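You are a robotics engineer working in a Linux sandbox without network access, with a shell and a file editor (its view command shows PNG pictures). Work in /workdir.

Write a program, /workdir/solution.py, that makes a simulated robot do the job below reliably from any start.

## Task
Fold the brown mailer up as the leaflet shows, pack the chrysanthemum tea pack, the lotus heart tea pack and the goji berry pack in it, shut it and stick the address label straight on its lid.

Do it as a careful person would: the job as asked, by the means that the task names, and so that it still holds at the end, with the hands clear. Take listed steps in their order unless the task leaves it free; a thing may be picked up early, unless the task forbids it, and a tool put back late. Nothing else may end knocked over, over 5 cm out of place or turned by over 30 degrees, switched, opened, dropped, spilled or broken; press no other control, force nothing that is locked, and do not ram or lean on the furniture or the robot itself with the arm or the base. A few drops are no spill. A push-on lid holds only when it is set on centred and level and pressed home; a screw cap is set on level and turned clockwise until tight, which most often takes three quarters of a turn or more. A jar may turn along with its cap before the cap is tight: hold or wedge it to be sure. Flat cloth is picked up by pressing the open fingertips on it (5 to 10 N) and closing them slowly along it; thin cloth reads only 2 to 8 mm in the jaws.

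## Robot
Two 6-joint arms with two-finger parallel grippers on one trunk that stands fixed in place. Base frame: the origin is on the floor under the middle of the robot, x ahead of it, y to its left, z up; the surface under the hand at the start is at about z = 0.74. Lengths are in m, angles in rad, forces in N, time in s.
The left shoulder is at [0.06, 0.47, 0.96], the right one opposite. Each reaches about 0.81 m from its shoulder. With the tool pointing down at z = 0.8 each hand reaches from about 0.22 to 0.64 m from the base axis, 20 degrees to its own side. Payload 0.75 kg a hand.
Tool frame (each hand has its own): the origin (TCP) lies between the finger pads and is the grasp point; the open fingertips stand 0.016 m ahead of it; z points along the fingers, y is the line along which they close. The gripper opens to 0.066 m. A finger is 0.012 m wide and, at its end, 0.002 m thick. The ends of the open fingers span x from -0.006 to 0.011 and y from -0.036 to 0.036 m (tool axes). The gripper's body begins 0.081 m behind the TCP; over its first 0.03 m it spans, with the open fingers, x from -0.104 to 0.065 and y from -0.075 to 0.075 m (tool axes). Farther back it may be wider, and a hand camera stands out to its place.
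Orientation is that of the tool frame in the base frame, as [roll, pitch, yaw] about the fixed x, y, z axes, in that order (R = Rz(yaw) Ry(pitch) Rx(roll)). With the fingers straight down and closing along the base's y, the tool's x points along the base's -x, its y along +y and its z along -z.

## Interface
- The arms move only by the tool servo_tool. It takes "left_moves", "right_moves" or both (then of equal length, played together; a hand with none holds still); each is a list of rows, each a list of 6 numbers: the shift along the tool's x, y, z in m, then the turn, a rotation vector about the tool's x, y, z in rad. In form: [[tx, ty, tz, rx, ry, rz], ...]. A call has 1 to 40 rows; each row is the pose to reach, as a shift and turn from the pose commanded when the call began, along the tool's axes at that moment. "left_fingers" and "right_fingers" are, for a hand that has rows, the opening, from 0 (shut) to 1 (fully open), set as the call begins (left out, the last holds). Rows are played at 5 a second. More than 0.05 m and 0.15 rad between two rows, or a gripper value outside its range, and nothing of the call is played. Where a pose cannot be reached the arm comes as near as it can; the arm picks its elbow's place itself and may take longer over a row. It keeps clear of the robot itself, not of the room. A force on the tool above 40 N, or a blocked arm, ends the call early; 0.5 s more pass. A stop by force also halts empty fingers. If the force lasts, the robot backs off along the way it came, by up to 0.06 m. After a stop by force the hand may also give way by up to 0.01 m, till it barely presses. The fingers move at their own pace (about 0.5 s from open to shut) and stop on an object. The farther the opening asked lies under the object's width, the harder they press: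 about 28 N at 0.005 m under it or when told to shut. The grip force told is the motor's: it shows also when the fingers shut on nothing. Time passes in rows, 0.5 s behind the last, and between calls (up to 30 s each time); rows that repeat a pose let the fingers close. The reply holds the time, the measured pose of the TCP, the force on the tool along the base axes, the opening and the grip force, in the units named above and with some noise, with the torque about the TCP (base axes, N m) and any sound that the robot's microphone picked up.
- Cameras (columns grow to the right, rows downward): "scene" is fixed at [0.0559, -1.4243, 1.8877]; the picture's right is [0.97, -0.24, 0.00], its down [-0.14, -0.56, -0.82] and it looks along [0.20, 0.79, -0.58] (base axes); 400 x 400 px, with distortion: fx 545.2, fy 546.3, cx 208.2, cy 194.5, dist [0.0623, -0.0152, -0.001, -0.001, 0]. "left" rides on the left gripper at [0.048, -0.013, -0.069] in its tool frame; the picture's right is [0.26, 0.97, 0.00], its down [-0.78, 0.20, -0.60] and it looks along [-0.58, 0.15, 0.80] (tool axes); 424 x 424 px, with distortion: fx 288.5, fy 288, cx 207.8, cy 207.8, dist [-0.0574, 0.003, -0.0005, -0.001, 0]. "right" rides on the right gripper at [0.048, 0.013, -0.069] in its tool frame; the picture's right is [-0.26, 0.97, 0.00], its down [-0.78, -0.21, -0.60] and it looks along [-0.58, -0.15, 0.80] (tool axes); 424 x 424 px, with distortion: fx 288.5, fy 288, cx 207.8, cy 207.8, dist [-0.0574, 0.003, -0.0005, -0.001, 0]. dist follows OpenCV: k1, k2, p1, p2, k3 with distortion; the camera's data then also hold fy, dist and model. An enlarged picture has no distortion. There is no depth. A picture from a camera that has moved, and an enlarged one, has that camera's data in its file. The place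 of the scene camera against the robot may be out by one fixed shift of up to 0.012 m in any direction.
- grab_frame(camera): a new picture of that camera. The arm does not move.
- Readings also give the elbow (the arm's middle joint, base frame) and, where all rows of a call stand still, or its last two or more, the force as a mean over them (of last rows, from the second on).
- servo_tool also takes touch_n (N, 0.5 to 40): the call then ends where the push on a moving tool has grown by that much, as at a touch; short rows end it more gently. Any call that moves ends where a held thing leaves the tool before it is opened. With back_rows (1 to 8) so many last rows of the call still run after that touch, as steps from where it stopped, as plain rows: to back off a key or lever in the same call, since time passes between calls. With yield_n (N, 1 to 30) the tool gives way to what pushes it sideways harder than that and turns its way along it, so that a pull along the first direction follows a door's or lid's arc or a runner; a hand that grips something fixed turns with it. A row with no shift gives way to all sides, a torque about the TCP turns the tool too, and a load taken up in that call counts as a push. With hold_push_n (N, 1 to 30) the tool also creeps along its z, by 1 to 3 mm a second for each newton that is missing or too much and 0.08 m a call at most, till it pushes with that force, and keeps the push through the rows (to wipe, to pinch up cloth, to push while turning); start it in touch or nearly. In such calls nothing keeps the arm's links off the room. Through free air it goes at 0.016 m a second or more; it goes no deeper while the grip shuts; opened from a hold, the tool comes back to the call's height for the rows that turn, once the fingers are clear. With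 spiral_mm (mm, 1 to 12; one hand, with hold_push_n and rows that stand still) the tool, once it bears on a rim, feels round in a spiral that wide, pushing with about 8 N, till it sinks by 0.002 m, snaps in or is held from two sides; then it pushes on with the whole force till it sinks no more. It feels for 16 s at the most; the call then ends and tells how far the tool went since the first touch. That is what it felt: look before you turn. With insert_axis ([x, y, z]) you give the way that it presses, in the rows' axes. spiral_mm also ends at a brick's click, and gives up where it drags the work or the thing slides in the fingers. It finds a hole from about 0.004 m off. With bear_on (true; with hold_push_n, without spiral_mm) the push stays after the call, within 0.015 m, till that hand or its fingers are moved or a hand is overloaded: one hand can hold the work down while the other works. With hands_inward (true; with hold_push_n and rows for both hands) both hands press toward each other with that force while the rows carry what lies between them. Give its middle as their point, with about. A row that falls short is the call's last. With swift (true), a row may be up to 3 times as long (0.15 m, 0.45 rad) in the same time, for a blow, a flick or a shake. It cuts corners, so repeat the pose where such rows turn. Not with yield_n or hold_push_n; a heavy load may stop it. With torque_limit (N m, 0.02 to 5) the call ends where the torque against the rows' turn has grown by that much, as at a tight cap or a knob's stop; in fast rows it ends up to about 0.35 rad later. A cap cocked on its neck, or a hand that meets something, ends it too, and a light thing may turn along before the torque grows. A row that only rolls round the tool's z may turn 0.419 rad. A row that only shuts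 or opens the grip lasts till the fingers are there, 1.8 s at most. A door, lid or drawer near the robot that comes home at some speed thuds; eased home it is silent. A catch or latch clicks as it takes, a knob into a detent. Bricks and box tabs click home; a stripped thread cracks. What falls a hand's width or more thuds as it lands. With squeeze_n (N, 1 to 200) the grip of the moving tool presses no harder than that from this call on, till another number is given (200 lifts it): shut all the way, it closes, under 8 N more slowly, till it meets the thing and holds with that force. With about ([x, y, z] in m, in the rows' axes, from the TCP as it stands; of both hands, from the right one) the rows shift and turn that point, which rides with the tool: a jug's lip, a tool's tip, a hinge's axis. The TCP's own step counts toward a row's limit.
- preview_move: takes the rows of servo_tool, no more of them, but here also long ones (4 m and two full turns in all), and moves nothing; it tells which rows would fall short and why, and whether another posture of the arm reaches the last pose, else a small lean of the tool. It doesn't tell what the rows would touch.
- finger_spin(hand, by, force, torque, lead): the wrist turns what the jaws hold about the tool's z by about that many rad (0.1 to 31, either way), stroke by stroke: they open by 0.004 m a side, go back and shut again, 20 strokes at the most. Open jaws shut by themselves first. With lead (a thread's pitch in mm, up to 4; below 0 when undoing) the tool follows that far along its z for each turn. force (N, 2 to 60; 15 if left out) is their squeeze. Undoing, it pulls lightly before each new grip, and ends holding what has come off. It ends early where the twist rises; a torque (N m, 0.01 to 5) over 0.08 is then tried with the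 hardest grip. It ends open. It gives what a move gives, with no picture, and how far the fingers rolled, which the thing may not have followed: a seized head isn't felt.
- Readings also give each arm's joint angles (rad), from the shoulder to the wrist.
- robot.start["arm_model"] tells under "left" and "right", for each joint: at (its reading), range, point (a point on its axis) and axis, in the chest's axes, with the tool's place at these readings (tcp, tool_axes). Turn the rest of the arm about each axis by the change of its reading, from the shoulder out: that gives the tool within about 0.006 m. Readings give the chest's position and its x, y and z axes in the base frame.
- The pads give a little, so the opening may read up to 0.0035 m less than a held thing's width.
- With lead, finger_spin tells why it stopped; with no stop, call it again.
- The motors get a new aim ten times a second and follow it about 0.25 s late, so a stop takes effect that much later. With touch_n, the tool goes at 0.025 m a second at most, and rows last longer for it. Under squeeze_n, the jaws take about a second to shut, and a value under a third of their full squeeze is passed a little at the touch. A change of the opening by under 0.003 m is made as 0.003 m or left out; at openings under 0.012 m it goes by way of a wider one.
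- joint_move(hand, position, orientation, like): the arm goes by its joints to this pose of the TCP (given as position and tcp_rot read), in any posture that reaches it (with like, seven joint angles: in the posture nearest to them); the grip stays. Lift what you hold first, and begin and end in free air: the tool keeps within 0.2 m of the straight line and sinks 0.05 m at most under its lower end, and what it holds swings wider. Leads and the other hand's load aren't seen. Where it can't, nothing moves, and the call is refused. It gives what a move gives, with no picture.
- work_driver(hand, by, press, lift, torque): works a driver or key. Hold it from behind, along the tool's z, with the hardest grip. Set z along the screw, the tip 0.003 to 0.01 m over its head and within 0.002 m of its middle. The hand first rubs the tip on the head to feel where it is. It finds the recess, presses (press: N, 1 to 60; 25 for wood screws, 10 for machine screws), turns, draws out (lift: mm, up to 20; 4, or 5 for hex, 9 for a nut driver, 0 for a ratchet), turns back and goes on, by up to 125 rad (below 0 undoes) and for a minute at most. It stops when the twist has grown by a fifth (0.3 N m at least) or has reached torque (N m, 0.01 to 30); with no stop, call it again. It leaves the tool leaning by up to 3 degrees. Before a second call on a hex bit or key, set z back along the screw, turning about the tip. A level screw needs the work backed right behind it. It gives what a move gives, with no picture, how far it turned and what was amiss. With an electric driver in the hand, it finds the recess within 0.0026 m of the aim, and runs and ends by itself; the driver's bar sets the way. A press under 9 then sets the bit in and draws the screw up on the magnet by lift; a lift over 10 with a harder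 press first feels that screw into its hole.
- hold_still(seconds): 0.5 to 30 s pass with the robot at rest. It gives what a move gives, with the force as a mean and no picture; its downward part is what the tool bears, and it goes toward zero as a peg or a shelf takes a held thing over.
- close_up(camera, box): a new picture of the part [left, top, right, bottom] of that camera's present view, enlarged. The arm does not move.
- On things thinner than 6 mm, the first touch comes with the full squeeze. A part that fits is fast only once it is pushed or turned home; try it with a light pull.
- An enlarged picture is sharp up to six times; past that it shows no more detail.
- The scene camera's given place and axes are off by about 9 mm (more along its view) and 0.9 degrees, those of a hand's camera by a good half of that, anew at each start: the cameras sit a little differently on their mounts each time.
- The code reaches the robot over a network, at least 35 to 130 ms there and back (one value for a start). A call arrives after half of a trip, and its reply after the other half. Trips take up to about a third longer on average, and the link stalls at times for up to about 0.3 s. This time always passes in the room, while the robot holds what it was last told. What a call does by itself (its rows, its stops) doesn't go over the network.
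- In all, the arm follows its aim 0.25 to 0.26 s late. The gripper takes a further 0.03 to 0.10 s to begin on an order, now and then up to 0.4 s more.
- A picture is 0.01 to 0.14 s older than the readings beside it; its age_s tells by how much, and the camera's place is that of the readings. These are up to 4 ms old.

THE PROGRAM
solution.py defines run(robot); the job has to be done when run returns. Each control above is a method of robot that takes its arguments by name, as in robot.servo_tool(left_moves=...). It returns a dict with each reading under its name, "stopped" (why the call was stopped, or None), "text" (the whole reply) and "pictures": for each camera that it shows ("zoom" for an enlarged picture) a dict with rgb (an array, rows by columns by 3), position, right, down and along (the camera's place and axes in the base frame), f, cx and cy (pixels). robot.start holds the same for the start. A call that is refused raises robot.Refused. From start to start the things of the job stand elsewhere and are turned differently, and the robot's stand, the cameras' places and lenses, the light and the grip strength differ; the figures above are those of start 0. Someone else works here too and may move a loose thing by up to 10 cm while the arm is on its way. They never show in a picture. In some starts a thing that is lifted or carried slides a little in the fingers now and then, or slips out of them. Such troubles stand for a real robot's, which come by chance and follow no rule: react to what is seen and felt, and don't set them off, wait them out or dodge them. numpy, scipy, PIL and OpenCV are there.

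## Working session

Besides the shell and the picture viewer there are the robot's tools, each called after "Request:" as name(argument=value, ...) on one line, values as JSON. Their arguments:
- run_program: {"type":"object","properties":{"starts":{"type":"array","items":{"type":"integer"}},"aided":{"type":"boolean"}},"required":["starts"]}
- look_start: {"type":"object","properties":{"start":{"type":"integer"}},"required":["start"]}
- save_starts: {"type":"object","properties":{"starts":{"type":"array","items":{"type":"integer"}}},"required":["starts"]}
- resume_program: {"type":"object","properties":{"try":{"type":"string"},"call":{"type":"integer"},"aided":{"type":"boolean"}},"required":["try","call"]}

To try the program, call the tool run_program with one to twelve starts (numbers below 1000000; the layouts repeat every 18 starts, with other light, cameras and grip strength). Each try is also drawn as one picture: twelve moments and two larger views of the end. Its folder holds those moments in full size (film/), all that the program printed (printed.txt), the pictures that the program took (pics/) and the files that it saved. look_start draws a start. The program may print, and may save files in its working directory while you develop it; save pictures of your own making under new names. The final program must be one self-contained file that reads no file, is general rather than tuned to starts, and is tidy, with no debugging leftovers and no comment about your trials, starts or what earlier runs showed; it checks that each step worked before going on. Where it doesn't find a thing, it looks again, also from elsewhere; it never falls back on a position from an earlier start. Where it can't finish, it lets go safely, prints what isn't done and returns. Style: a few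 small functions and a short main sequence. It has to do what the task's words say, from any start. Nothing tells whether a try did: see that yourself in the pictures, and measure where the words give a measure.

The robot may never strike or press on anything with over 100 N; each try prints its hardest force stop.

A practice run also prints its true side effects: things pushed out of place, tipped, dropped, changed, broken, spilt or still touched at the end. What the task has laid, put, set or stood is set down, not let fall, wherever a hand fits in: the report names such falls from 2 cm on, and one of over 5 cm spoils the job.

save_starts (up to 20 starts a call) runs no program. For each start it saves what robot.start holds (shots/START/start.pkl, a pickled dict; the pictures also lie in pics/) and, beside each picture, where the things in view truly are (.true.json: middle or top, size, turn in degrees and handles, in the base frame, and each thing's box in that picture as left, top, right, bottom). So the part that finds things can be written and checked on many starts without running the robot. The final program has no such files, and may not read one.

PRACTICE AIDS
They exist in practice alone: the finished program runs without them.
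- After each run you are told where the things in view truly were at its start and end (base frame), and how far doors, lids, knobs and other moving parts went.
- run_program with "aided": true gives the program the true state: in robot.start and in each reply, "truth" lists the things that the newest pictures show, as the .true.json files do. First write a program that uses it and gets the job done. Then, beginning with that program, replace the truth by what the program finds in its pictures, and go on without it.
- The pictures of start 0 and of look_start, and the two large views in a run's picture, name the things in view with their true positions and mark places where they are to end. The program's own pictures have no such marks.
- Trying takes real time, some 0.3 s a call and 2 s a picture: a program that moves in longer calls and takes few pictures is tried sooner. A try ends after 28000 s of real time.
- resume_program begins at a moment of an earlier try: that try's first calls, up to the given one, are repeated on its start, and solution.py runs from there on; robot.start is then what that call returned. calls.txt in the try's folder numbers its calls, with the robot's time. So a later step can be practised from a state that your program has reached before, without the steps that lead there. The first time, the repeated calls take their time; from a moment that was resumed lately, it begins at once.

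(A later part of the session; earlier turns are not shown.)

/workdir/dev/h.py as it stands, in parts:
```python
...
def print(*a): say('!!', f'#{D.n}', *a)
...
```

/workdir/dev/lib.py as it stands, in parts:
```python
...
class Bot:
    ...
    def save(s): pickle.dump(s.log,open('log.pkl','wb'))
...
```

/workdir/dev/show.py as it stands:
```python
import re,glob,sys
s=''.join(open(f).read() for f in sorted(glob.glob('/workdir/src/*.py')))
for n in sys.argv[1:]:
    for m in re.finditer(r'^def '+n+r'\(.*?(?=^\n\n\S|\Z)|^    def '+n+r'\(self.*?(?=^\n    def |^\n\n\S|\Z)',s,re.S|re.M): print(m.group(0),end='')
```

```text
truly, parts that move: brown mailer left inner wall turns from 90 (shut) to 0 (open) degrees: -0 at the start, -0 to 109.2 on the way, 88.4 at the end; brown mailer left wall top turns from 90 (shut) to 0 (open) degrees: -0 at the start, -0.3 to 98.6 on the way, 91 at the end; brown mailer front wall turns from 90 (shut) to 0 (open) degrees: 0 at the start, 0 to 145 on the way, 89.4 at the end; brown mailer back wall turns from 90 (shut) to 0 (open) degrees: -0 at the start, -0 to 154.3 on the way, 90.8 at the end; brown mailer left outer wall turns from 90 (shut) to 0 (open) degrees: 0 at the start, -0.2 to 90.4 on the way, 89.6 at the end; brown mailer right outer wall turns from 90 (shut) to 0 (open) degrees: 0 at the start, 0 to 90.4 on the way, 89.6 at the end; brown mailer left front ear turns from 90 (shut) to 0 (open) degrees: -0 at the start, -23.7 to 156.4 on the way, 89.5 at the end; brown mailer right front ear turns from 90 (shut) to 0 (open) degrees: -0 at the start, -23.7 to 156.4 on the way, 89.5 at the end
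pack the goji berry pack: stopped in row 6 (left hand): the held thing left the tool; the commanded pose is now the measured one

start 303: the program ran to its end; ended at 1031 s after 605 calls; force stops 0; side effects: none; picture: runs/080_start303/film.png
truly, at the start (base frame, m): brown mailer middle [0.275, 0.037, 0.741], turned -66.0 degrees; chrysanthemum tea pack middle [0.334, 0.383, 0.756], turned -85.0 degrees; brown mailer inside top [0.278, 0.039, 0.743], turned -66.0 degrees; lotus heart tea pack middle [0.422, 0.386, 0.756], turned -92.0 degrees; goji berry pack middle [0.51, 0.389, 0.756], turned -86.0 degrees; address label middle [0.347, -0.357, 0.815], turned -56.0 degrees; brown mailer right back ear middle [0.406, -0.037, 0.741], turned to 0.0 degrees (shut 90.0, open 0.0); brown mailer right outer wall middle [0.328, -0.083, 0.741], turned to 0.0 degrees (shut 90.0, open 0.0); brown mailer back wall middle [0.358, 0.075, 0.741], turned to -0.0 degrees (shut 90.0, open 0.0); brown mailer right wall top middle [0.343, -0.115, 0.741], turned to -0.0 degrees (shut 90.0, open 0.0); brown mailer right inner wall middle [0.357, -0.147, 0.741], turned to -0.0 degrees (shut 90.0, open 0.0); brown mailer right lid wing middle [0.486, 0.01, 0.741], turned to 0.0 degrees (shut 90.0, open 0.0); brown mailer right front ear middle [0.242, -0.11, 0.741], turned to -0.0 degrees (shut 90.0, open 0.0); brown mailer lid middle [0.44, 0.111, 0.741], turned to -0.0 degrees (shut 90.0, open 0.0); brown mailer front wall middle [0.191, 0.0, 0.741], turned to 0.0 degrees (shut 90.0, open 0.0); tea board middle [0.422, 0.386, 0.744], turned -88.0 degrees
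truly, at the end (base frame, m): address label middle [0.327, -0.02, 0.806], turned -88.0 degrees; brown mailer left wall top middle [0.321, 0.096, 0.806], turned to 91.0 degrees (shut 90.0, open 0.0); brown mailer right wall top middle [0.329, -0.095, 0.806], turned to 91.5 degrees (shut 90.0, open 0.0); brown mailer left outer wall middle [0.321, 0.099, 0.774], turned to 89.6 degrees (shut 90.0, open 0.0); brown mailer left lid wing middle [0.323, 0.087, 0.78], turned to 91.9 degrees (shut 90.0, open 0.0); brown mailer left inner wall middle [0.322, 0.092, 0.774], turned to 88.3 degrees (shut 90.0, open 0.0); brown mailer right outer wall middle [0.329, -0.098, 0.774], turned to 89.6 degrees (shut 90.0, open 0.0); brown mailer right lid wing middle [0.329, -0.085, 0.78], turned to 92.3 degrees (shut 90.0, open 0.0); brown mailer right inner wall middle [0.328, -0.091, 0.774], turned to 87.8 degrees (shut 90.0, open 0.0); brown mailer lid middle [0.326, 0.001, 0.804], turned to 91.5 degrees (shut 90.0, open 0.0); brown mailer front wall middle [0.266, -0.002, 0.774], turned to 89.4 degrees (shut 90.0, open 0.0); label feeder middle [0.378, -0.329, 0.777], turned -56.0 degrees; brown mailer back wall middle [0.383, 0.003, 0.774], turned to 90.8 degrees (shut 90.0, open 0.0); tea board middle [0.422, 0.386, 0.744], turned -88.0 degrees
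truly, parts that move: brown mailer right back ear turns from 90 (shut) to 0 (open) degrees: 0 at the start, -51.4 to 163.7 on the way, 89.5 at the end; brown mailer right outer wall turns from 90 (shut) to 0 (open) degrees: 0 at the start, 0 to 90.4 on the way, 89.6 at the end; brown mailer back wall turns from 90 (shut) to 0 (open) degrees: -0 at the start, -0 to 155.5 on the way, 90.8 at the end; brown mailer right wall top turns from 90 (shut) to 0 (open) degrees: -0 at the start, -0.2 to 99.2 on the way, 91.5 at the end; brown mailer right inner wall turns from 90 (shut) to 0 (open) degrees: -0 at the start, -0.1 to 109.4 on the way, 87.8 at the end; brown mailer right lid wing turns from 90 (shut) to 0 (open) degrees: 0 at the start, -2.7 to 158.9 on the way, 92.3 at the end; brown mailer right front ear turns from 90 (shut) to 0 (open) degrees: -0 at the start, -27.9 to 155.5 on the way, 89.5 at the end; brown mailer lid turns from 90 (shut) to 0 (open) degrees: -0 at the start, -3.2 to 91.5 on the way, 91.5 at the end

start 304: the program ran to its end; ended at 1084 s after 617 calls; force stops 0; side effects: none; picture: runs/080_start304/film.png
truly, at the start (base frame, m): brown mailer middle [0.361, -0.053, 0.741], turned -77.0 degrees; chrysanthemum tea pack middle [0.546, 0.426, 0.756], turned 129.0 degrees; brown mailer inside top [0.365, -0.052, 0.743], turned -77.0 degrees; lotus heart tea pack middle [0.476, 0.374, 0.756], turned 122.0 degrees; goji berry pack middle [0.405, 0.322, 0.756], turned 128.0 degrees; address label middle [0.403, -0.399, 0.815], turned -58.0 degrees; tea board middle [0.476, 0.374, 0.744], turned 126.0 degrees; brown mailer left inner wall middle [0.316, 0.144, 0.742], turned to -0.0 degrees (shut 90.0, open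 0.0); brown mailer left wall top middle [0.324, 0.11, 0.742], turned to -0.0 degrees (shut 90.0, open 0.0); brown mailer left back ear middle [0.422, 0.085, 0.741], turned to 0.0 degrees (shut 90.0, open 0.0); brown mailer front wall middle [0.272, -0.073, 0.741], turned to 0.0 degrees (shut 90.0, open 0.0); brown mailer left outer wall middle [0.332, 0.075, 0.741], turned to 0.0 degrees (shut 90.0, open 0.0); brown mailer left lid wing middle [0.513, 0.096, 0.741], turned to 0.0 degrees (shut 90.0, open 0.0); brown mailer left front ear middle [0.246, 0.045, 0.741], turned to -0.0 degrees (shut 90.0, open 0.0); brown mailer right front ear middle [0.3, -0.191, 0.741], turned to -0.0 degrees (shut 90.0, open 0.0); brown mailer right outer wall middle [0.39, -0.181, 0.741], turned to 0.0 degrees (shut 90.0, open 0.0)
truly, at the end (base frame, m): address label middle [0.328, -0.03, 0.806], turned -89.0 degrees; brown mailer left wall top middle [0.327, 0.085, 0.806], turned to 91.7 degrees (shut 90.0, open 0.0); brown mailer right wall top middle [0.331, -0.105, 0.806], turned to 92.3 degrees (shut 90.0, open 0.0); brown mailer left lid wing middle [0.329, 0.077, 0.78], turned to 90.5 degrees (shut 90.0, open 0.0); brown mailer left outer wall middle [0.327, 0.089, 0.774], turned to 89.6 degrees (shut 90.0, open 0.0); brown mailer right outer wall middle [0.331, -0.108, 0.774], turned to 89.6 degrees (shut 90.0, open 0.0); brown mailer right lid wing middle [0.332, -0.096, 0.78], turned to 90.8 degrees (shut 90.0, open 0.0); brown mailer left inner wall middle [0.327, 0.082, 0.774], turned to 87.6 degrees (shut 90.0, open 0.0); brown mailer right inner wall middle [0.331, -0.101, 0.774], turned to 87.0 degrees (shut 90.0, open 0.0); brown mailer lid middle [0.33, -0.01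, 0.804], turned to 91.4 degrees (shut 90.0, open 0.0); brown mailer front wall middle [0.27, -0.011, 0.774], turned to 89.4 degrees (shut 90.0, open 0.0); brown mailer back wall middle [0.388, -0.009, 0.774], turned to 90.9 degrees (shut 90.0, open 0.0); label feeder middle [0.436, -0.374, 0.777], turned -60.0 degrees; tea board middle [0.476, 0.374, 0.744], turned 126.0 degrees
truly, parts that move: brown mailer left inner wall turns from 90 (shut) to 0 (open) degrees: -0 at the start, -0 to 109.3 on the way, 87.6 at the end; brown mailer left wall top turns from 90 (shut) to 0 (open) degrees: -0 at the start, -0.3 to 99.2 on the way, 91.7 at the end; brown mailer left back ear turns from 90 (shut) to 0 (open) degrees: 0 at the start, -54.2 to 161.3 on the way, 89.5 at the end; brown mailer front wall turns from 90 (shut) to 0 (open) degrees: 0 at the start, 0 to 147.3 on the way, 89.4 at the end; brown mailer left outer wall turns from 90 (shut) to 0 (open) degrees: 0 at the start, -0.1 to 90.4 on the way, 89.6 at the end; brown mailer left lid wing turns from 90 (shut) to 0 (open) degrees: 0 at the start, -0.1 to 156 on the way, 90.5 at the end; brown mailer left front ear turns from 90 (shut) to 0 (open) degrees: -0 at the start, -28.3 to 155 on the way, 89.5 at the end; brown mailer right front ear turns from 90 (shut) to 0 (open) degrees: -0 at the start, -28.3 to 156.5 on the way, 89.5 at the end

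start 305: the program ran to its end; ended at 1040 s after 613 calls; force stops 0; side effects: none; picture: runs/080_start305/film.png
truly, at the start (base frame, m): brown mailer middle [0.364, 0.033, 0.741], turned -97.0 degrees; chrysanthemum tea pack middle [0.454, 0.529, 0.756], turned -151.0 degrees; brown mailer inside top [0.368, 0.033, 0.743], turned -97.0 degrees; lotus heart tea pack middle [0.492, 0.449, 0.756], turned -158.0 degrees; goji berry pack middle [0.53, 0.37, 0.756], turned -152.0 degrees; address label middle [0.414, -0.374, 0.815], turned -94.0 degrees; brown mailer left inner wall middle [0.388, 0.234, 0.742], turned to -0.0 degrees (shut 90.0, open 0.0); brown mailer left wall top middle [0.384, 0.199, 0.742], turned to -0.0 degrees (shut 90.0, open 0.0); tea board middle [0.492, 0.449, 0.744], turned -154.0 degrees; brown mailer left outer wall middle [0.38, 0.163, 0.741], turned to 0.0 degrees (shut 90.0, open 0.0); brown mailer left front ear middle [0.289, 0.164, 0.741], turned to -0.0 degrees (shut 90.0, open 0.0); brown mailer right front ear middle [0.26, -0.076, 0.741], turned to -0.0 degrees (shut 90.0, open 0.0); brown mailer front wall middle [0.273, 0.044, 0.741], turned to 0.0 degrees (shut 90.0, open 0.0); brown mailer right outer wall middle [0.349, -0.097, 0.741], turned to 0.0 degrees (shut 90.0, open 0.0); brown mailer right wall top middle [0.344, -0.132, 0.741], turned to -0.0 degrees (shut 90.0, open 0.0); brown mailer right inner wall middle [0.34, -0.167, 0.741], turned to -0.0 degrees (shut 90.0, open 0.0)
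truly, at the end (base frame, m): address label middle [0.325, -0.031, 0.806], turned -86.0 degrees; brown mailer left wall top middle [0.317, 0.084, 0.806], turned to 91.1 degrees (shut 90.0, open 0.0); brown mailer right wall top middle [0.332, -0.106, 0.806], turned to 90.5 degrees (shut 90.0, open 0.0); brown mailer left outer wall middle [0.317, 0.087, 0.774], turned to 89.6 degrees (shut 90.0, open 0.0); brown mailer left lid wing middle [0.319, 0.076, 0.78], turned to 89.1 degrees (shut 90.0, open 0.0); brown mailer left inner wall middle [0.318, 0.08, 0.774], turned to 88.3 degrees (shut 90.0, open 0.0); brown mailer right lid wing middle [0.332, -0.097, 0.78], turned to 91.8 degrees (shut 90.0, open 0.0); brown mailer right outer wall middle [0.332, -0.109, 0.774], turned to 89.6 degrees (shut 90.0, open 0.0); brown mailer right inner wall middle [0.332, -0.102, 0.774], turned to 88.8 degrees (shut 90.0, open 0.0); brown mailer lid middle [0.325, -0.011, 0.804], turned to 91.5 degrees (shut 90.0, open 0.0); brown mailer front wall middle [0.265, -0.015, 0.774], turned to 89.4 degrees (shut 90.0, open 0.0); brown mailer tuck flap middle [0.269, -0.015, 0.773], turned to 88.1 degrees (shut 90.0, open 0.0); brown mailer back wall middle [0.383, -0.006, 0.774], turned to 90.8 degrees (shut 90.0, open 0.0); label feeder middle [0.456, -0.37, 0.777], turned -93.0 degrees; tea board middle [0.492, 0.449, 0.744], turned -154.0 degrees
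truly, parts that move: brown mailer left inner wall turns from 90 (shut) to 0 (open) degrees: -0 at the start, -0 to 109.3 on the way, 88.3 at the end; brown mailer left wall top turns from 90 (shut) to 0 (open) degrees: -0 at the start, -0.4 to 99.5 on the way, 91.1 at the end; brown mailer left outer wall turns from 90 (shut) to 0 (open) degrees: 0 at the start, -0.3 to 90.4 on the way, 89.6 at the end; brown mailer left front ear turns from 90 (shut) to 0 (open) degrees: -0 at the start, -27.7 to 154.9 on the way, 89.5 at the end; brown mailer right front ear turns from 90 (shut) to 0 (open) degrees: -0 at the start, -27.7 to 155.4 on the way, 89.5 at the end; brown mailer front wall turns from 90 (shut) to 0 (open) degrees: 0 at the start, 0 to 146.5 on the way, 89.4 at the end; brown mailer right outer wall turns from 90 (shut) to 0 (open) degrees: 0 at the start, 0 to 90.4 on the way, 89.6 at the end; brown mailer right wall top turns from 90 (shut) to 0 (open) degrees: -0 at the start, -0.1 to 99.3 on the way, 90.5 at the end

start 306: the program ran to its end; ended at 1015 s after 609 calls; force stops 0; side effects: none; picture: runs/080_start306/film.png
truly, at the start (base frame, m): brown mailer middle [0.306, -0.049, 0.741], turned -76.0 degrees; chrysanthemum tea pack middle [0.338, 0.32, 0.756], turned -82.0 degrees; brown mailer inside top [0.309, -0.048, 0.743], turned -76.0 degrees; lotus heart tea pack middle [0.426, 0.327, 0.756], turned -89.0 degrees; goji berry pack middle [0.514, 0.334, 0.756], turned -83.0 degrees; address label middle [0.323, -0.41, 0.815], turned -99.0 degrees; tea board middle [0.426, 0.327, 0.744], turned -85.0 degrees; brown mailer back wall middle [0.394, -0.026, 0.741], turned to -0.0 degrees (shut 90.0, open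 0.0); brown mailer right outer wall middle [0.338, -0.176, 0.741], turned to 0.0 degrees (shut 90.0, open 0.0); brown mailer right back ear middle [0.423, -0.144, 0.741], turned to 0.0 degrees (shut 90.0, open 0.0); brown mailer left lid wing middle [0.454, 0.104, 0.741], turned to 0.0 degrees (shut 90.0, open 0.0); brown mailer right wall top middle [0.347, -0.21, 0.741], turned to -0.0 degrees (shut 90.0, open 0.0); brown mailer left back ear middle [0.363, 0.091, 0.741], turned to 0.0 degrees (shut 90.0, open 0.0); brown mailer left inner wall middle [0.255, 0.147, 0.742], turned to -0.0 degrees (shut 90.0, open 0.0); brown mailer front wall middle [0.217, -0.072, 0.741], turned to 0.0 degrees (shut 90.0, open 0.0); brown mailer right front ear middle [0.248, -0.189, 0.741], turned to -0.0 degrees (shut 90.0, open 0.0)
truly, at the end (base frame, m): address label middle [0.317, -0.032, 0.806], turned -87.0 degrees; brown mailer left wall top middle [0.311, 0.084, 0.806], turned to 91.4 degrees (shut 90.0, open 0.0); brown mailer right wall top middle [0.324, -0.106, 0.806], turned to 90.6 degrees (shut 90.0, open 0.0); brown mailer left outer wall middle [0.311, 0.088, 0.774], turned to 89.6 degrees (shut 90.0, open 0.0); brown mailer left lid wing middle [0.313, 0.075, 0.78], turned to 92.4 degrees (shut 90.0, open 0.0); brown mailer left inner wall middle [0.311, 0.081, 0.774], turned to 88.0 degrees (shut 90.0, open 0.0); brown mailer right outer wall middle [0.324, -0.109, 0.774], turned to 89.6 degrees (shut 90.0, open 0.0); brown mailer right lid wing middle [0.324, -0.097, 0.78], turned to 90.9 degrees (shut 90.0, open 0.0); brown mailer right inner wall middle [0.324, -0.102, 0.774], turned to 88.8 degrees (shut 90.0, open 0.0); brown mailer lid middle [0.318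, -0.011, 0.804], turned to 91.5 degrees (shut 90.0, open 0.0); brown mailer front wall middle [0.258, -0.015, 0.774], turned to 89.4 degrees (shut 90.0, open 0.0); brown mailer back wall middle [0.376, -0.007, 0.774], turned to 90.8 degrees (shut 90.0, open 0.0); label feeder middle [0.363, -0.416, 0.777], turned -99.0 degrees; tea board middle [0.426, 0.327, 0.744], turned -85.0 degrees
truly, parts that move: brown mailer back wall turns from 90 (shut) to 0 (open) degrees: -0 at the start, -0 to 153.8 on the way, 90.8 at the end; brown mailer right outer wall turns from 90 (shut) to 0 (open) degrees: 0 at the start, 0 to 90.4 on the way, 89.6 at the end; brown mailer right back ear turns from 90 (shut) to 0 (open) degrees: 0 at the start, -46.3 to 162.4 on the way, 89.5 at the end; brown mailer left lid wing turns from 90 (shut) to 0 (open) degrees: 0 at the start, -0.1 to 159.1 on the way, 92.4 at the end; brown mailer right wall top turns from 90 (shut) to 0 (open) degrees: -0 at the start, -0.2 to 99.5 on the way, 90.6 at the end; brown mailer left back ear turns from 90 (shut) to 0 (open) degrees: 0 at the start, -46.3 to 153 on the way, 89.5 at the end; brown mailer left inner wall turns from 90 (shut) to 0 (open) degrees: -0 at the start, -0 to 109.1 on the way, 88 at the end; brown mailer front wall turns from 90 (shut) to 0 (open) degrees: 0 at the start, 0 to 147.1 on the way, 89.4 at the end

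start 307: the program ran to its end; ended at 1204 s after 727 calls; force stops 0; side effects: none; picture: runs/080_start307/film.png
truly, at the start (base frame, m): brown mailer middle [0.359, 0.017, 0.741], turned -120.0 degrees; chrysanthemum tea pack middle [0.442, 0.427, 0.756], turned -132.0 degrees; brown mailer inside top [0.362, 0.015, 0.743], turned -120.0 degrees; lotus heart tea pack middle [0.504, 0.364, 0.756], turned -139.0 degrees; goji berry pack middle [0.566, 0.302, 0.756], turned -133.0 degrees; address label middle [0.42, -0.42, 0.815], turned -81.0 degrees; brown mailer right outer wall middle [0.294, -0.097, 0.741], turned to 0.0 degrees (shut 90.0, open 0.0); brown mailer right back ear middle [0.377, -0.133, 0.741], turned to 0.0 degrees (shut 90.0, open 0.0); brown mailer right wall top middle [0.276, -0.128, 0.741], turned to -0.0 degrees (shut 90.0, open 0.0); brown mailer back wall middle [0.438, -0.029, 0.741], turned to -0.0 degrees (shut 90.0, open 0.0); brown mailer right inner wall middle [0.258, -0.159, 0.741], turned to -0.0 degrees (shut 90.0, open 0.0); brown mailer right front ear middle [0.22, -0.044, 0.741], turned to -0.0 degrees (shut 90.0, open 0.0); brown mailer right lid wing middle [0.461, -0.17, 0.741], turned to 0.0 degrees (shut 90.0, open 0.0); brown mailer front wall middle [0.279, 0.062, 0.741], turned to 0.0 degrees (shut 90.0, open 0.0); brown mailer left front ear middle [0.34, 0.167, 0.741], turned to -0.0 degrees (shut 90.0, open 0.0); brown mailer lid middle [0.516, -0.073, 0.741], turned to -0.0 degrees (shut 90.0, open 0.0)
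truly, at the end (base frame, m): address label middle [0.315, -0.032, 0.806], turned -90.0 degrees; brown mailer right wall top middle [0.318, -0.111, 0.806], turned to 91.5 degrees (shut 90.0, open 0.0); brown mailer left wall top middle [0.317, 0.079, 0.806], turned to 91.6 degrees (shut 90.0, open 0.0); brown mailer right outer wall middle [0.318, -0.114, 0.774], turned to 89.6 degrees (shut 90.0, open 0.0); brown mailer right lid wing middle [0.319, -0.103, 0.78], turned to 90.5 degrees (shut 90.0, open 0.0); brown mailer right inner wall middle [0.318, -0.107, 0.774], turned to 87.9 degrees (shut 90.0, open 0.0); brown mailer left lid wing middle [0.318, 0.071, 0.78], turned to 90.1 degrees (shut 90.0, open 0.0); brown mailer left outer wall middle [0.317, 0.083, 0.774], turned to 89.6 degrees (shut 90.0, open 0.0); brown mailer left inner wall middle [0.317, 0.076, 0.774], turned to 87.7 degrees (shut 90.0, open 0.0); brown mailer lid middle [0.318, -0.016, 0.804], turned to 91.4 degrees (shut 90.0, open 0.0); brown mailer front wall middle [0.258, -0.016, 0.774], turned to 89.5 degrees (shut 90.0, open 0.0); brown mailer tuck flap middle [0.261, -0.016, 0.773], turned to 88.2 degrees (shut 90.0, open 0.0); brown mailer back wall middle [0.376, -0.015, 0.774], turned to 90.9 degrees (shut 90.0, open 0.0); label feeder middle [0.46, -0.409, 0.777], turned -80.0 degrees; tea board middle [0.504, 0.364, 0.744], turned -135.0 degrees
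truly, parts that move: brown mailer right outer wall turns from 90 (shut) to 0 (open) degrees: 0 at the start, 0 to 90.4 on the way, 89.6 at the end; brown mailer right back ear turns from 90 (shut) to 0 (open) degrees: 0 at the start, -37.6 to 161.7 on the way, 89.5 at the end; brown mailer right wall top turns from 90 (shut) to 0 (open) degrees: -0 at the start, -0.1 to 99.5 on the way, 91.5 at the end; brown mailer back wall turns from 90 (shut) to 0 (open) degrees: -0 at the start, -0 to 151 on the way, 90.9 at the end; brown mailer right inner wall turns from 90 (shut) to 0 (open) degrees: -0 at the start, -0 to 109 on the way, 87.9 at the end; brown mailer right front ear turns from 90 (shut) to 0 (open) degrees: -0 at the start, -22.1 to 155.1 on the way, 89.5 at the end; brown mailer right lid wing turns from 90 (shut) to 0 (open) degrees: 0 at the start, -2.6 to 156.1 on the way, 90.5 at the end; brown mailer front wall turns from 90 (shut) to 0 (open) degrees: 0 at the start, 0 to 144.6 on the way, 89.5 at the end

start 308: the program ran to its end; ended at 1081 s after 646 calls; force stops 0; side effects: none; picture: runs/080_start308/film.png
truly, at the start (base frame, m): brown mailer middle [0.311, -0.026, 0.741], turned -106.0 degrees; chrysanthemum tea pack middle [0.526, 0.383, 0.756], turned 103.0 degrees; brown mailer inside top [0.315, -0.027, 0.743], turned -106.0 degrees; lotus heart tea pack middle [0.44, 0.367, 0.756], turned 96.0 degrees; goji berry pack middle [0.353, 0.352, 0.756], turned 102.0 degrees; address label middle [0.331, -0.409, 0.815], turned -109.0 degrees; tea board middle [0.44, 0.367, 0.744], turned 100.0 degrees; brown mailer front wall middle [0.223, -0.001, 0.741], turned to 0.0 degrees (shut 90.0, open 0.0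); brown mailer left inner wall middle [0.365, 0.169, 0.742], turned to -0.0 degrees (shut 90.0, open 0.0); brown mailer back wall middle [0.4, -0.05, 0.741], turned to -0.0 degrees (shut 90.0, open 0.0); brown mailer right outer wall middle [0.276, -0.152, 0.741], turned to 0.0 degrees (shut 90.0, open 0.0); brown mailer right front ear middle [0.192, -0.118, 0.741], turned to -0.0 degrees (shut 90.0, open 0.0); brown mailer left wall top middle [0.356, 0.135, 0.742], turned to -0.0 degrees (shut 90.0, open 0.0); brown mailer right back ear middle [0.366, -0.167, 0.741], turned to 0.0 degrees (shut 90.0, open 0.0); brown mailer right wall top middle [0.267, -0.186, 0.741], turned to -0.0 degrees (shut 90.0, open 0.0); brown mailer left outer wall middle [0.346, 0.101, 0.741], turned to 0.0 degrees (shut 90.0, open 0.0)
truly, at the end (base frame, m): address label middle [0.33, -0.033, 0.806], turned -89.0 degrees; brown mailer left wall top middle [0.326, 0.082, 0.806], turned to 91.1 degrees (shut 90.0, open 0.0); brown mailer right wall top middle [0.327, -0.109, 0.806], turned to 91.1 degrees (shut 90.0, open 0.0); brown mailer left outer wall middle [0.326, 0.085, 0.774], turned to 89.6 degrees (shut 90.0, open 0.0); brown mailer left lid wing middle [0.327, 0.072, 0.78], turned to 92.1 degrees (shut 90.0, open 0.0); brown mailer right outer wall middle [0.327, -0.112, 0.774], turned to 89.6 degrees (shut 90.0, open 0.0); brown mailer right lid wing middle [0.328, -0.099, 0.78], turned to 92.8 degrees (shut 90.0, open 0.0); brown mailer left inner wall middle [0.326, 0.078, 0.774], turned to 88.3 degrees (shut 90.0, open 0.0); brown mailer right inner wall middle [0.327, -0.105, 0.774], turned to 88.3 degrees (shut 90.0, open 0.0); brown mailer lid middle [0.327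, -0.014, 0.804], turned to 91.4 degrees (shut 90.0, open 0.0); brown mailer front wall middle [0.267, -0.014, 0.774], turned to 89.4 degrees (shut 90.0, open 0.0); brown mailer back wall middle [0.385, -0.014, 0.774], turned to 90.9 degrees (shut 90.0, open 0.0); label feeder middle [0.373, -0.415, 0.777], turned -108.0 degrees; tea board middle [0.44, 0.367, 0.744], turned 100.0 degrees
truly, parts that move: brown mailer front wall turns from 90 (shut) to 0 (open) degrees: 0 at the start, 0 to 146.1 on the way, 89.4 at the end; brown mailer left inner wall turns from 90 (shut) to 0 (open) degrees: -0 at the start, -0 to 108.8 on the way, 88.3 at the end; brown mailer back wall turns from 90 (shut) to 0 (open) degrees: -0 at the start, -0 to 155.4 on the way, 90.9 at the end; brown mailer right outer wall turns from 90 (shut) to 0 (open) degrees: 0 at the start, 0 to 90.4 on the way, 89.6 at the end; brown mailer right front ear turns from 90 (shut) to 0 (open) degrees: -0 at the start, -26.7 to 155.5 on the way, 89.5 at the end; brown mailer left wall top turns from 90 (shut) to 0 (open) degrees: -0 at the start, -0.3 to 99.4 on the way, 91.1 at the end; brown mailer right back ear turns from 90 (shut) to 0 (open) degrees: 0 at the start, -51 to 164.1 on the way, 89.5 at the end; brown mailer right wall top turns from 90 (shut) to 0 (open) degrees: -0 at the start, -0.1 to 99.3 on the way, 91.1 at the end
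pack the lotus heart pack: stopped in row 5 (left hand): the held thing left the tool; the commanded pose is now the measured one

start 309: the program ran to its end; ended at 1011 s after 605 calls; force stops 0; side effects: none; picture: runs/080_start309/film.png
truly, at the start (base frame, m): brown mailer middle [0.328, -0.001, 0.741], turned -94.0 degrees; chrysanthemum tea pack middle [0.521, 0.203, 0.756], turned -4.0 degrees; brown mailer inside top [0.332, -0.001, 0.743], turned -94.0 degrees; lotus heart tea pack middle [0.532, 0.291, 0.756], turned -11.0 degrees; goji berry pack middle [0.543, 0.378, 0.756], turned -5.0 degrees; address label middle [0.382, -0.39, 0.815], turned -79.0 degrees; brown mailer right outer wall middle [0.32, -0.132, 0.741], turned to 0.0 degrees (shut 90.0, open 0.0); brown mailer right back ear middle [0.411, -0.127, 0.741], turned to 0.0 degrees (shut 90.0, open 0.0); brown mailer right wall top middle [0.318, -0.167, 0.741], turned to -0.0 degrees (shut 90.0, open 0.0); brown mailer back wall middle [0.419, -0.007, 0.741], turned to -0.0 degrees (shut 90.0, open 0.0); brown mailer right front ear middle [0.231, -0.116, 0.741], turned to -0.0 degrees (shut 90.0, open 0.0); brown mailer front wall middle [0.237, 0.005, 0.741], turned to 0.0 degrees (shut 90.0, open 0.0); brown mailer right inner wall middle [0.316, -0.203, 0.741], turned to -0.0 degrees (shut 90.0, open 0.0); brown mailer right lid wing middle [0.503, -0.123, 0.741], turned to 0.0 degrees (shut 90.0, open 0.0); brown mailer lid middle [0.509, -0.012, 0.741], turned to -0.0 degrees (shut 90.0, open 0.0); brown mailer left outer wall middle [0.336, 0.13, 0.741], turned to 0.0 degrees (shut 90.0, open 0.0)
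truly, at the end (base frame, m): address label middle [0.319, -0.029, 0.806], turned -89.0 degrees; brown mailer left wall top middle [0.317, 0.088, 0.806], turned to 91.3 degrees (shut 90.0, open 0.0); brown mailer right wall top middle [0.32, -0.103, 0.806], turned to 92.1 degrees (shut 90.0, open 0.0); brown mailer left outer wall middle [0.317, 0.091, 0.774], turned to 89.6 degrees (shut 90.0, open 0.0); brown mailer left lid wing middle [0.318, 0.078, 0.78], turned to 92.3 degrees (shut 90.0, open 0.0); brown mailer right outer wall middle [0.32, -0.106, 0.774], turned to 89.6 degrees (shut 90.0, open 0.0); brown mailer right lid wing middle [0.321, -0.094, 0.78], turned to 91.2 degrees (shut 90.0, open 0.0); brown mailer left inner wall middle [0.317, 0.084, 0.774], turned to 88.0 degrees (shut 90.0, open 0.0); brown mailer right inner wall middle [0.32, -0.099, 0.774], turned to 87.3 degrees (shut 90.0, open 0.0); brown mailer lid middle [0.319, -0.008, 0.804], turned to 91.5 degrees (shut 90.0, open 0.0); brown mailer front wall middle [0.259, -0.009, 0.774], turned to 89.4 degrees (shut 90.0, open 0.0); brown mailer back wall middle [0.377, -0.007, 0.774], turned to 90.8 degrees (shut 90.0, open 0.0); label feeder middle [0.421, -0.376, 0.777], turned -78.0 degrees; tea board middle [0.532, 0.291, 0.744], turned -7.0 degrees
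truly, parts that move: brown mailer right outer wall turns from 90 (shut) to 0 (open) degrees: 0 at the start, 0 to 90.4 on the way, 89.6 at the end; brown mailer right back ear turns from 90 (shut) to 0 (open) degrees: 0 at the start, -53.9 to 161.3 on the way, 89.5 at the end; brown mailer right wall top turns from 90 (shut) to 0 (open) degrees: -0 at the start, -0.1 to 99.2 on the way, 92.1 at the end; brown mailer back wall turns from 90 (shut) to 0 (open) degrees: -0 at the start, -0 to 156.3 on the way, 90.8 at the end; brown mailer right front ear turns from 90 (shut) to 0 (open) degrees: -0 at the start, -26.4 to 154.1 on the way, 89.5 at the end; brown mailer front wall turns from 90 (shut) to 0 (open) degrees: 0 at the start, 0 to 146.1 on the way, 89.4 at the end; brown mailer right inner wall turns from 90 (shut) to 0 (open) degrees: -0 at the start, -0 to 109.2 on the way, 87.3 at the end; brown mailer right lid wing turns from 90 (shut) to 0 (open) degrees: 0 at the start, -3.1 to 157.8 on the way, 91.2 at the end

start 310: the program ran to its end; ended at 1040 s after 615 calls; force stops 0; side effects: none; picture: runs/080_start310/film.png
truly, at the start (base frame, m): brown mailer middle [0.327, 0.01, 0.741], turned -65.0 degrees; chrysanthemum tea pack middle [0.429, 0.374, 0.756], turned -33.0 degrees; brown mailer inside top [0.331, 0.011, 0.743], turned -65.0 degrees; lotus heart tea pack middle [0.48, 0.445, 0.756], turned -40.0 degrees; goji berry pack middle [0.532, 0.516, 0.756], turned -34.0 degrees; address label middle [0.311, -0.344, 0.815], turned -86.0 degrees; brown mailer back wall middle [0.41, 0.049, 0.741], turned to -0.0 degrees (shut 90.0, open 0.0); brown mailer right outer wall middle [0.384, -0.109, 0.741], turned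 to 0.0 degrees (shut 90.0, open 0.0); brown mailer front wall middle [0.245, -0.03, 0.741], turned to 0.0 degrees (shut 90.0, open 0.0); brown mailer right back ear middle [0.461, -0.061, 0.741], turned to 0.0 degrees (shut 90.0, open 0.0); brown mailer right wall top middle [0.399, -0.141, 0.741], turned to -0.0 degrees (shut 90.0, open 0.0); brown mailer right front ear middle [0.298, -0.139, 0.741], turned to -0.0 degrees (shut 90.0, open 0.0); tea board middle [0.48, 0.445, 0.744], turned -36.0 degrees; brown mailer left outer wall middle [0.271, 0.128, 0.741], turned to 0.0 degrees (shut 90.0, open 0.0); brown mailer right inner wall middle [0.414, -0.173, 0.741], turned to -0.0 degrees (shut 90.0, open 0.0); brown mailer lid middle [0.491, 0.088, 0.741], turned to -0.0 degrees (shut 90.0, open 0.0)
truly, at the end (base frame, m): address label middle [0.322, -0.027, 0.806], turned -84.0 degrees; brown mailer left wall top middle [0.311, 0.089, 0.806], turned to 91.3 degrees (shut 90.0, open 0.0); brown mailer right wall top middle [0.329, -0.1, 0.806], turned to 91.6 degrees (shut 90.0, open 0.0); brown mailer left outer wall middle [0.311, 0.092, 0.774], turned to 89.6 degrees (shut 90.0, open 0.0); brown mailer left lid wing middle [0.313, 0.081, 0.78], turned to 89.4 degrees (shut 90.0, open 0.0); brown mailer right lid wing middle [0.33, -0.091, 0.78], turned to 91.9 degrees (shut 90.0, open 0.0); brown mailer right outer wall middle [0.33, -0.104, 0.774], turned to 89.6 degrees (shut 90.0, open 0.0); brown mailer right inner wall middle [0.329, -0.097, 0.774], turned to 87.7 degrees (shut 90.0, open 0.0); brown mailer front wall middle [0.261, -0.011, 0.774], turned to 89.4 degrees (shut 90.0, open 0.0); brown mailer lid middle [0.321, -0.006, 0.804], turned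 to 91.5 degrees (shut 90.0, open 0.0); label feeder middle [0.352, -0.339, 0.777], turned -85.0 degrees; brown mailer back wall middle [0.379, 0.0, 0.774], turned to 90.8 degrees (shut 90.0, open 0.0); tea board middle [0.48, 0.445, 0.744], turned -36.0 degrees
truly, parts that move: brown mailer back wall turns from 90 (shut) to 0 (open) degrees: -0 at the start, -0 to 157 on the way, 90.8 at the end; brown mailer right outer wall turns from 90 (shut) to 0 (open) degrees: 0 at the start, 0 to 90.4 on the way, 89.6 at the end; brown mailer front wall turns from 90 (shut) to 0 (open) degrees: 0 at the start, 0 to 145 on the way, 89.4 at the end; brown mailer right back ear turns from 90 (shut) to 0 (open) degrees: 0 at the start, -56.3 to 161.2 on the way, 89.5 at the end; brown mailer right wall top turns from 90 (shut) to 0 (open) degrees: -0 at the start, -0.1 to 99.4 on the way, 91.6 at the end; brown mailer right front ear turns from 90 (shut) to 0 (open) degrees: -0 at the start, -23.8 to 156.2 on the way, 89.5 at the end; brown mailer left outer wall turns from 90 (shut) to 0 (open) degrees: 0 at the start, -0.1 to 90.4 on the way, 89.6 at the end; brown mailer right inner wall turns from 90 (shut) to 0 (open) degrees: -0 at the start, -0 to 109.2 on the way, 87.7 at the end

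start 311: the program ran to its end; ended at 1099 s after 648 calls; force stops 0; side effects: none; picture: runs/080_start311/film.png
truly, at the start (base frame, m): brown mailer middle [0.277, -0.013, 0.741], turned -90.0 degrees; chrysanthemum tea pack middle [0.4, 0.431, 0.756], turned -137.0 degrees; brown mailer inside top [0.281, -0.013, 0.743], turned -90.0 degrees; lotus heart tea pack middle [0.457, 0.364, 0.756], turned -144.0 degrees; goji berry pack middle [0.514, 0.297, 0.756], turned -138.0 degrees; address label middle [0.308, -0.415, 0.815], turned -121.0 degrees; brown mailer back wall middle [0.369, -0.012, 0.741], turned to -0.0 degrees (shut 90.0, open 0.0); brown mailer front wall middle [0.186, -0.013, 0.741], turned to 0.0 degrees (shut 90.0, open 0.0); tea board middle [0.457, 0.364, 0.744], turned -140.0 degrees; brown mailer right outer wall middle [0.278, -0.144, 0.741], turned to 0.0 degrees (shut 90.0, open 0.0); brown mailer left outer wall middle [0.277, 0.118, 0.741], turned to 0.0 degrees (shut 90.0, open 0.0); brown mailer right back ear middle [0.368, -0.134, 0.741], turned to 0.0 degrees (shut 90.0, open 0.0); brown mailer left back ear middle [0.367, 0.109, 0.741], turned to 0.0 degrees (shut 90.0, open 0.0); brown mailer right front ear middle [0.188, -0.134, 0.741], turned to -0.0 degrees (shut 90.0, open 0.0); brown mailer left front ear middle [0.187, 0.108, 0.741], turned to -0.0 degrees (shut 90.0, open 0.0); brown mailer right wall top middle [0.278, -0.18, 0.741], turned to -0.0 degrees (shut 90.0, open 0.0)
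truly, at the end (base frame, m): address label middle [0.313, -0.042, 0.806], turned -86.0 degrees; brown mailer left wall top middle [0.304, 0.073, 0.806], turned to 91.2 degrees (shut 90.0, open 0.0); brown mailer right wall top middle [0.319, -0.117, 0.806], turned to 92.3 degrees (shut 90.0, open 0.0); brown mailer left outer wall middle [0.304, 0.076, 0.774], turned to 89.6 degrees (shut 90.0, open 0.0); brown mailer left lid wing middle [0.306, 0.064, 0.78], turned to 91.5 degrees (shut 90.0, open 0.0); brown mailer left inner wall middle [0.304, 0.069, 0.774], turned to 88.2 degrees (shut 90.0, open 0.0); brown mailer right lid wing middle [0.32, -0.108, 0.78], turned to 90.9 degrees (shut 90.0, open 0.0); brown mailer right outer wall middle [0.32, -0.12, 0.774], turned to 89.6 degrees (shut 90.0, open 0.0); brown mailer right inner wall middle [0.319, -0.113, 0.774], turned to 87.1 degrees (shut 90.0, open 0.0); brown mailer lid middle [0.312, -0.022, 0.804], turned to 91.5 degrees (shut 90.0, open 0.0); brown mailer front wall middle [0.253, -0.027, 0.774], turned to 89.4 degrees (shut 90.0, open 0.0); brown mailer back wall middle [0.37, -0.017, 0.774], turned to 90.8 degrees (shut 90.0, open 0.0); label feeder middle [0.346, -0.433, 0.777], turned -121.0 degrees; tea board middle [0.457, 0.364, 0.744], turned -139.0 degrees
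truly, parts that move: brown mailer back wall turns from 90 (shut) to 0 (open) degrees: -0 at the start, -0 to 157.6 on the way, 90.8 at the end; brown mailer front wall turns from 90 (shut) to 0 (open) degrees: 0 at the start, 0 to 146.6 on the way, 89.4 at the end; brown mailer right outer wall turns from 90 (shut) to 0 (open) degrees: 0 at the start, 0 to 90.4 on the way, 89.6 at the end; brown mailer left outer wall turns from 90 (shut) to 0 (open) degrees: 0 at the start, -0.1 to 90.4 on the way, 89.6 at the end; brown mailer right back ear turns from 90 (shut) to 0 (open) degrees: 0 at the start, -58.6 to 163.6 on the way, 89.5 at the end; brown mailer left back ear turns from 90 (shut) to 0 (open) degrees: 0 at the start, -58.6 to 161.6 on the way, 89.5 at the end; brown mailer right front ear turns from 90 (shut) to 0 (open) degrees: -0 at the start, -27.9 to 154.8 on the way, 89.5 at the end; brown mailer left front ear turns from 90 (shut) to 0 (open) degrees: -0 at the start, -27.9 to 155.5 on the way, 89.5 at the end
pack the lotus heart pack: stopped in row 5 (left hand): the held thing left the tool; the commanded pose is now the measured one
```

```bash
cd /workdir; md5sum solution.py; ls runs/080_start302 runs/080_start302/film; ls runs/080_start302/pics | tail -20; grep -n "LABEL_ON_LID" src/*.py | head
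```

```text
b30501ef9981778acd312d024cd5cc9c  solution.py
runs/080_start302:
calls.txt
film
film.png
pics
printed.txt
solution.py

runs/080_start302/film:
00_0s.png
01_48s.png
02_84s.png
03_125s.png
04_185s.png
05_263s.png
06_370s.png
07_514s.png
08_720s.png
09_842s.png
10_986s.png
11_1123s.png
676_right.json
676_right.png
678_left.json
678_left.png
679_right.json
679_right.png
682_right.json
682_right.png
685_right.json
685_right.png
688_right.json
688_right.png
701_left.json
701_left.png
706_left.json
706_left.png
739_left.json
739_left.png
740_right.json
740_right.png
src/d_find.py:9:LABEL_ON_LID = pose(origin=[0, -0.02, 0.066])
src/f_main.py:162:    goal, grip = box.place @ LABEL_ON_LID, label_grip(np.eye(4), -36, -8, 0, 0)
src/f_main.py:202:        label = find_loose_label(box.views(box.rig.arms, False), box.place @ LABEL_ON_LID, 25)
```

```bash
cd /workdir; cat > /tmp/m.py <<'E'
import numpy as np
R={300:((.319,-.028,-91),(.321,.088),(.321,-.103),(.322,-.008)),
301:((.325,-.021,-89),(.321,.094),(.327,-.096),(.325,-.001)),
302:((.328,-.028,-77),(.310,.095),(.330,-.094),(.321,.001)),
303:((.327,-.020,-88),(.321,.096),(.329,-.095),(.326,.001)),
304:((.328,-.030,-89),(.327,.085),(.331,-.105),(.330,-.010)),
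305:((.325,-.031,-86),(.317,.084),(.332,-.106),(.325,-.011)),
306:((.317,-.032,-87),(.311,.084),(.324,-.106),(.318,-.011)),
307:((.315,-.032,-90),(.317,.079),(.318,-.111),(.318,-.016)),
308:((.330,-.033,-89),(.326,.082),(.327,-.109),(.327,-.014)),
309:((.319,-.029,-89),(.317,.088),(.320,-.103),(.319,-.008)),
310:((.322,-.027,-84),(.311,.089),(.329,-.100),(.321,-.006)),
311:((.313,-.042,-86),(.304,.073),(.319,-.117),(.312,-.022))}
for s,(l,a,b,m) in R.items():
    d=np.array(b)-a; yaw=np.degrees(np.arctan2(d[1],d[0])); d/=np.linalg.norm(d); u=np.array([-d[1],d[0]]); o=np.array(l[:2])-m
    print(s, f'angle {l[2]-yaw:+.1f}  u {o@u*1000:+.0f}  v {-o@d*1000:+.0f}')
E
python3 /tmp/m.py
```

```text
300 angle -1.0  u -3  v -20
301 angle -0.8  u -1  v -20
302 angle +7.0  u +4  v -30
303 angle -0.4  u +0  v -21
304 angle -0.2  u -2  v -20
305 angle -0.5  u -2  v -20
306 angle -0.9  u -2  v -21
307 angle -0.3  u -3  v -16
308 angle +0.7  u +3  v -19
309 angle +0.1  u -0  v -21
310 angle +0.6  u -1  v -21
311 angle -0.5  u -1  v -20
```

View /workdir/runs/080_start302/film.png

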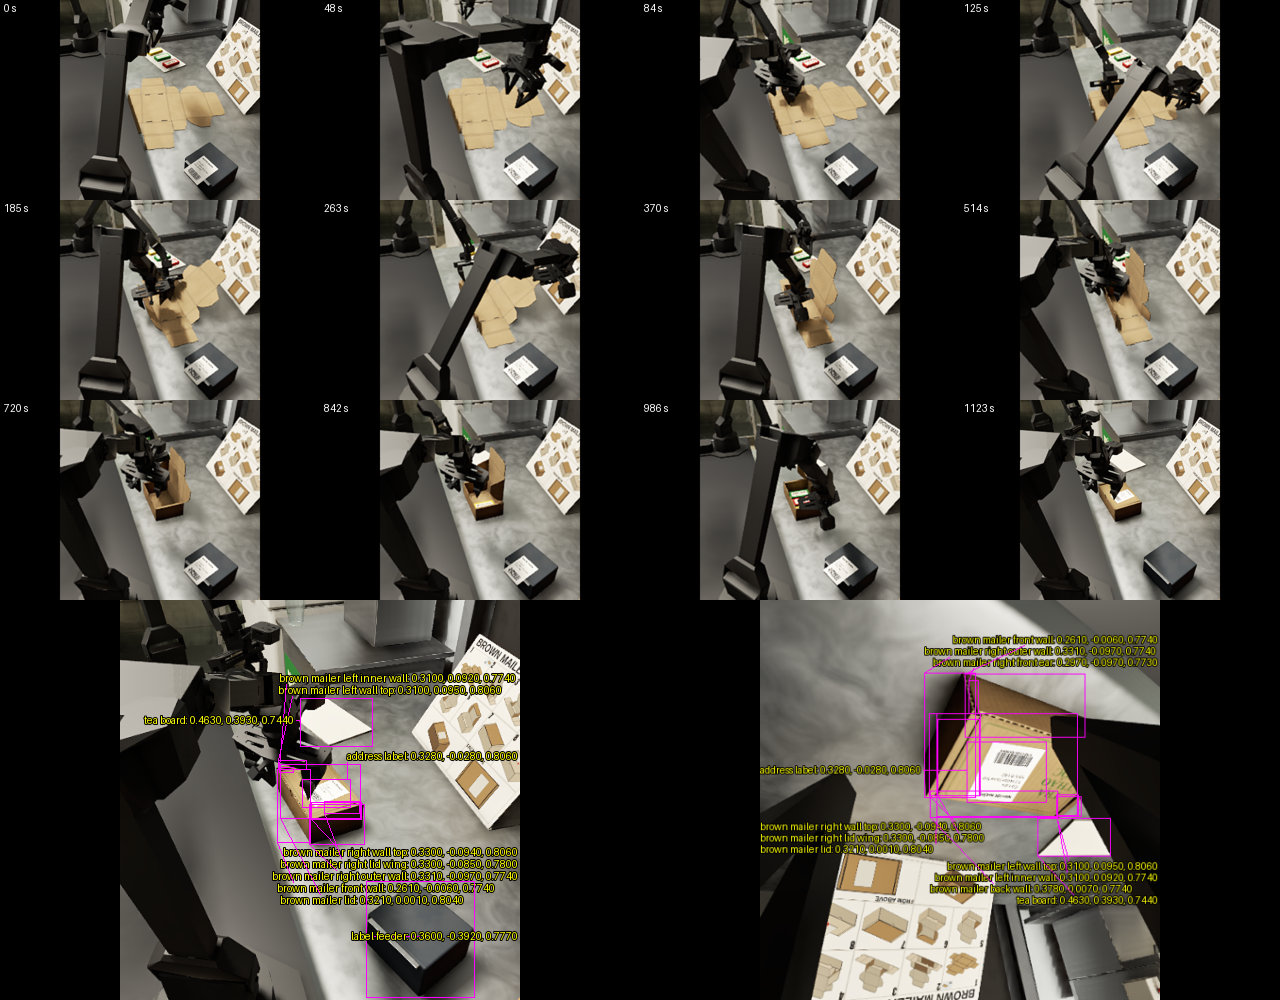

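```bash
cd /workdir; python3 - <<'E'
from PIL import Image
import glob
d='runs/080_start302/pics/'
n=['688_right','701_left','706_left','739_left','740_right']
e=sorted(glob.glob('runs/080_start300/pics/*left.png'))[-3:]
print(e)
ims=[Image.open(d+x+'.png').convert('RGB') for x in n]+[Image.open(x).convert('RGB') for x in e]
W=Image.new('RGB',(424*4,424*2))
for i,m in enumerate(ims): W.paste(m,(424*(i%4),424*(i//4)))
W.save('/tmp/v.png')
E
sed -n '690,742p' runs/080_start302/calls.txt | cut -c1-110; python3 dev/show.py find_loose_label search label_pattern find_label
```

```text
['runs/080_start300/pics/635_left.png', 'runs/080_start300/pics/639_left.png', 'runs/080_start300/pics/674_left.png']
def find_loose_label(views, frame, reach):
    """The frame of the label, if it shows against the brown lid near this frame, or None."""
    label, contrast = search(views, lambda view: np.log(view.balanced()[2] + 20), (62, label_pattern), frame, reach, 24)
    return label if contrast > 0.28 else None
def search(views, layer, pattern, frame, reach, swing):
    """find_pattern, coarsely over the whole reach and swing, then finely."""
    rough, _ = find_pattern(views, layer, pattern, frame, reach, np.arange(-swing, swing + 1, 6), 3)
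    return find_pattern(views, layer, pattern, rough, 6, np.arange(-6, 6.1, 0.5), 1)
def label_pattern(u, v):
    return [2 * oblong(u, v, 42.5, 30) - oblong(u, v, 48.5, 36) - oblong(u, v, 37.5, 25)]
def find_label(views, frame, reach):
    """The frame of the label on its feeder, with u away from its free end, or None."""
    def layer(view):
        return np.log(view.rgb.min(2) + 20)

    label, contrast = search(views, layer, (62, feeder_pattern), frame, reach, 180)
    return label if contrast > 0.5 else None
```

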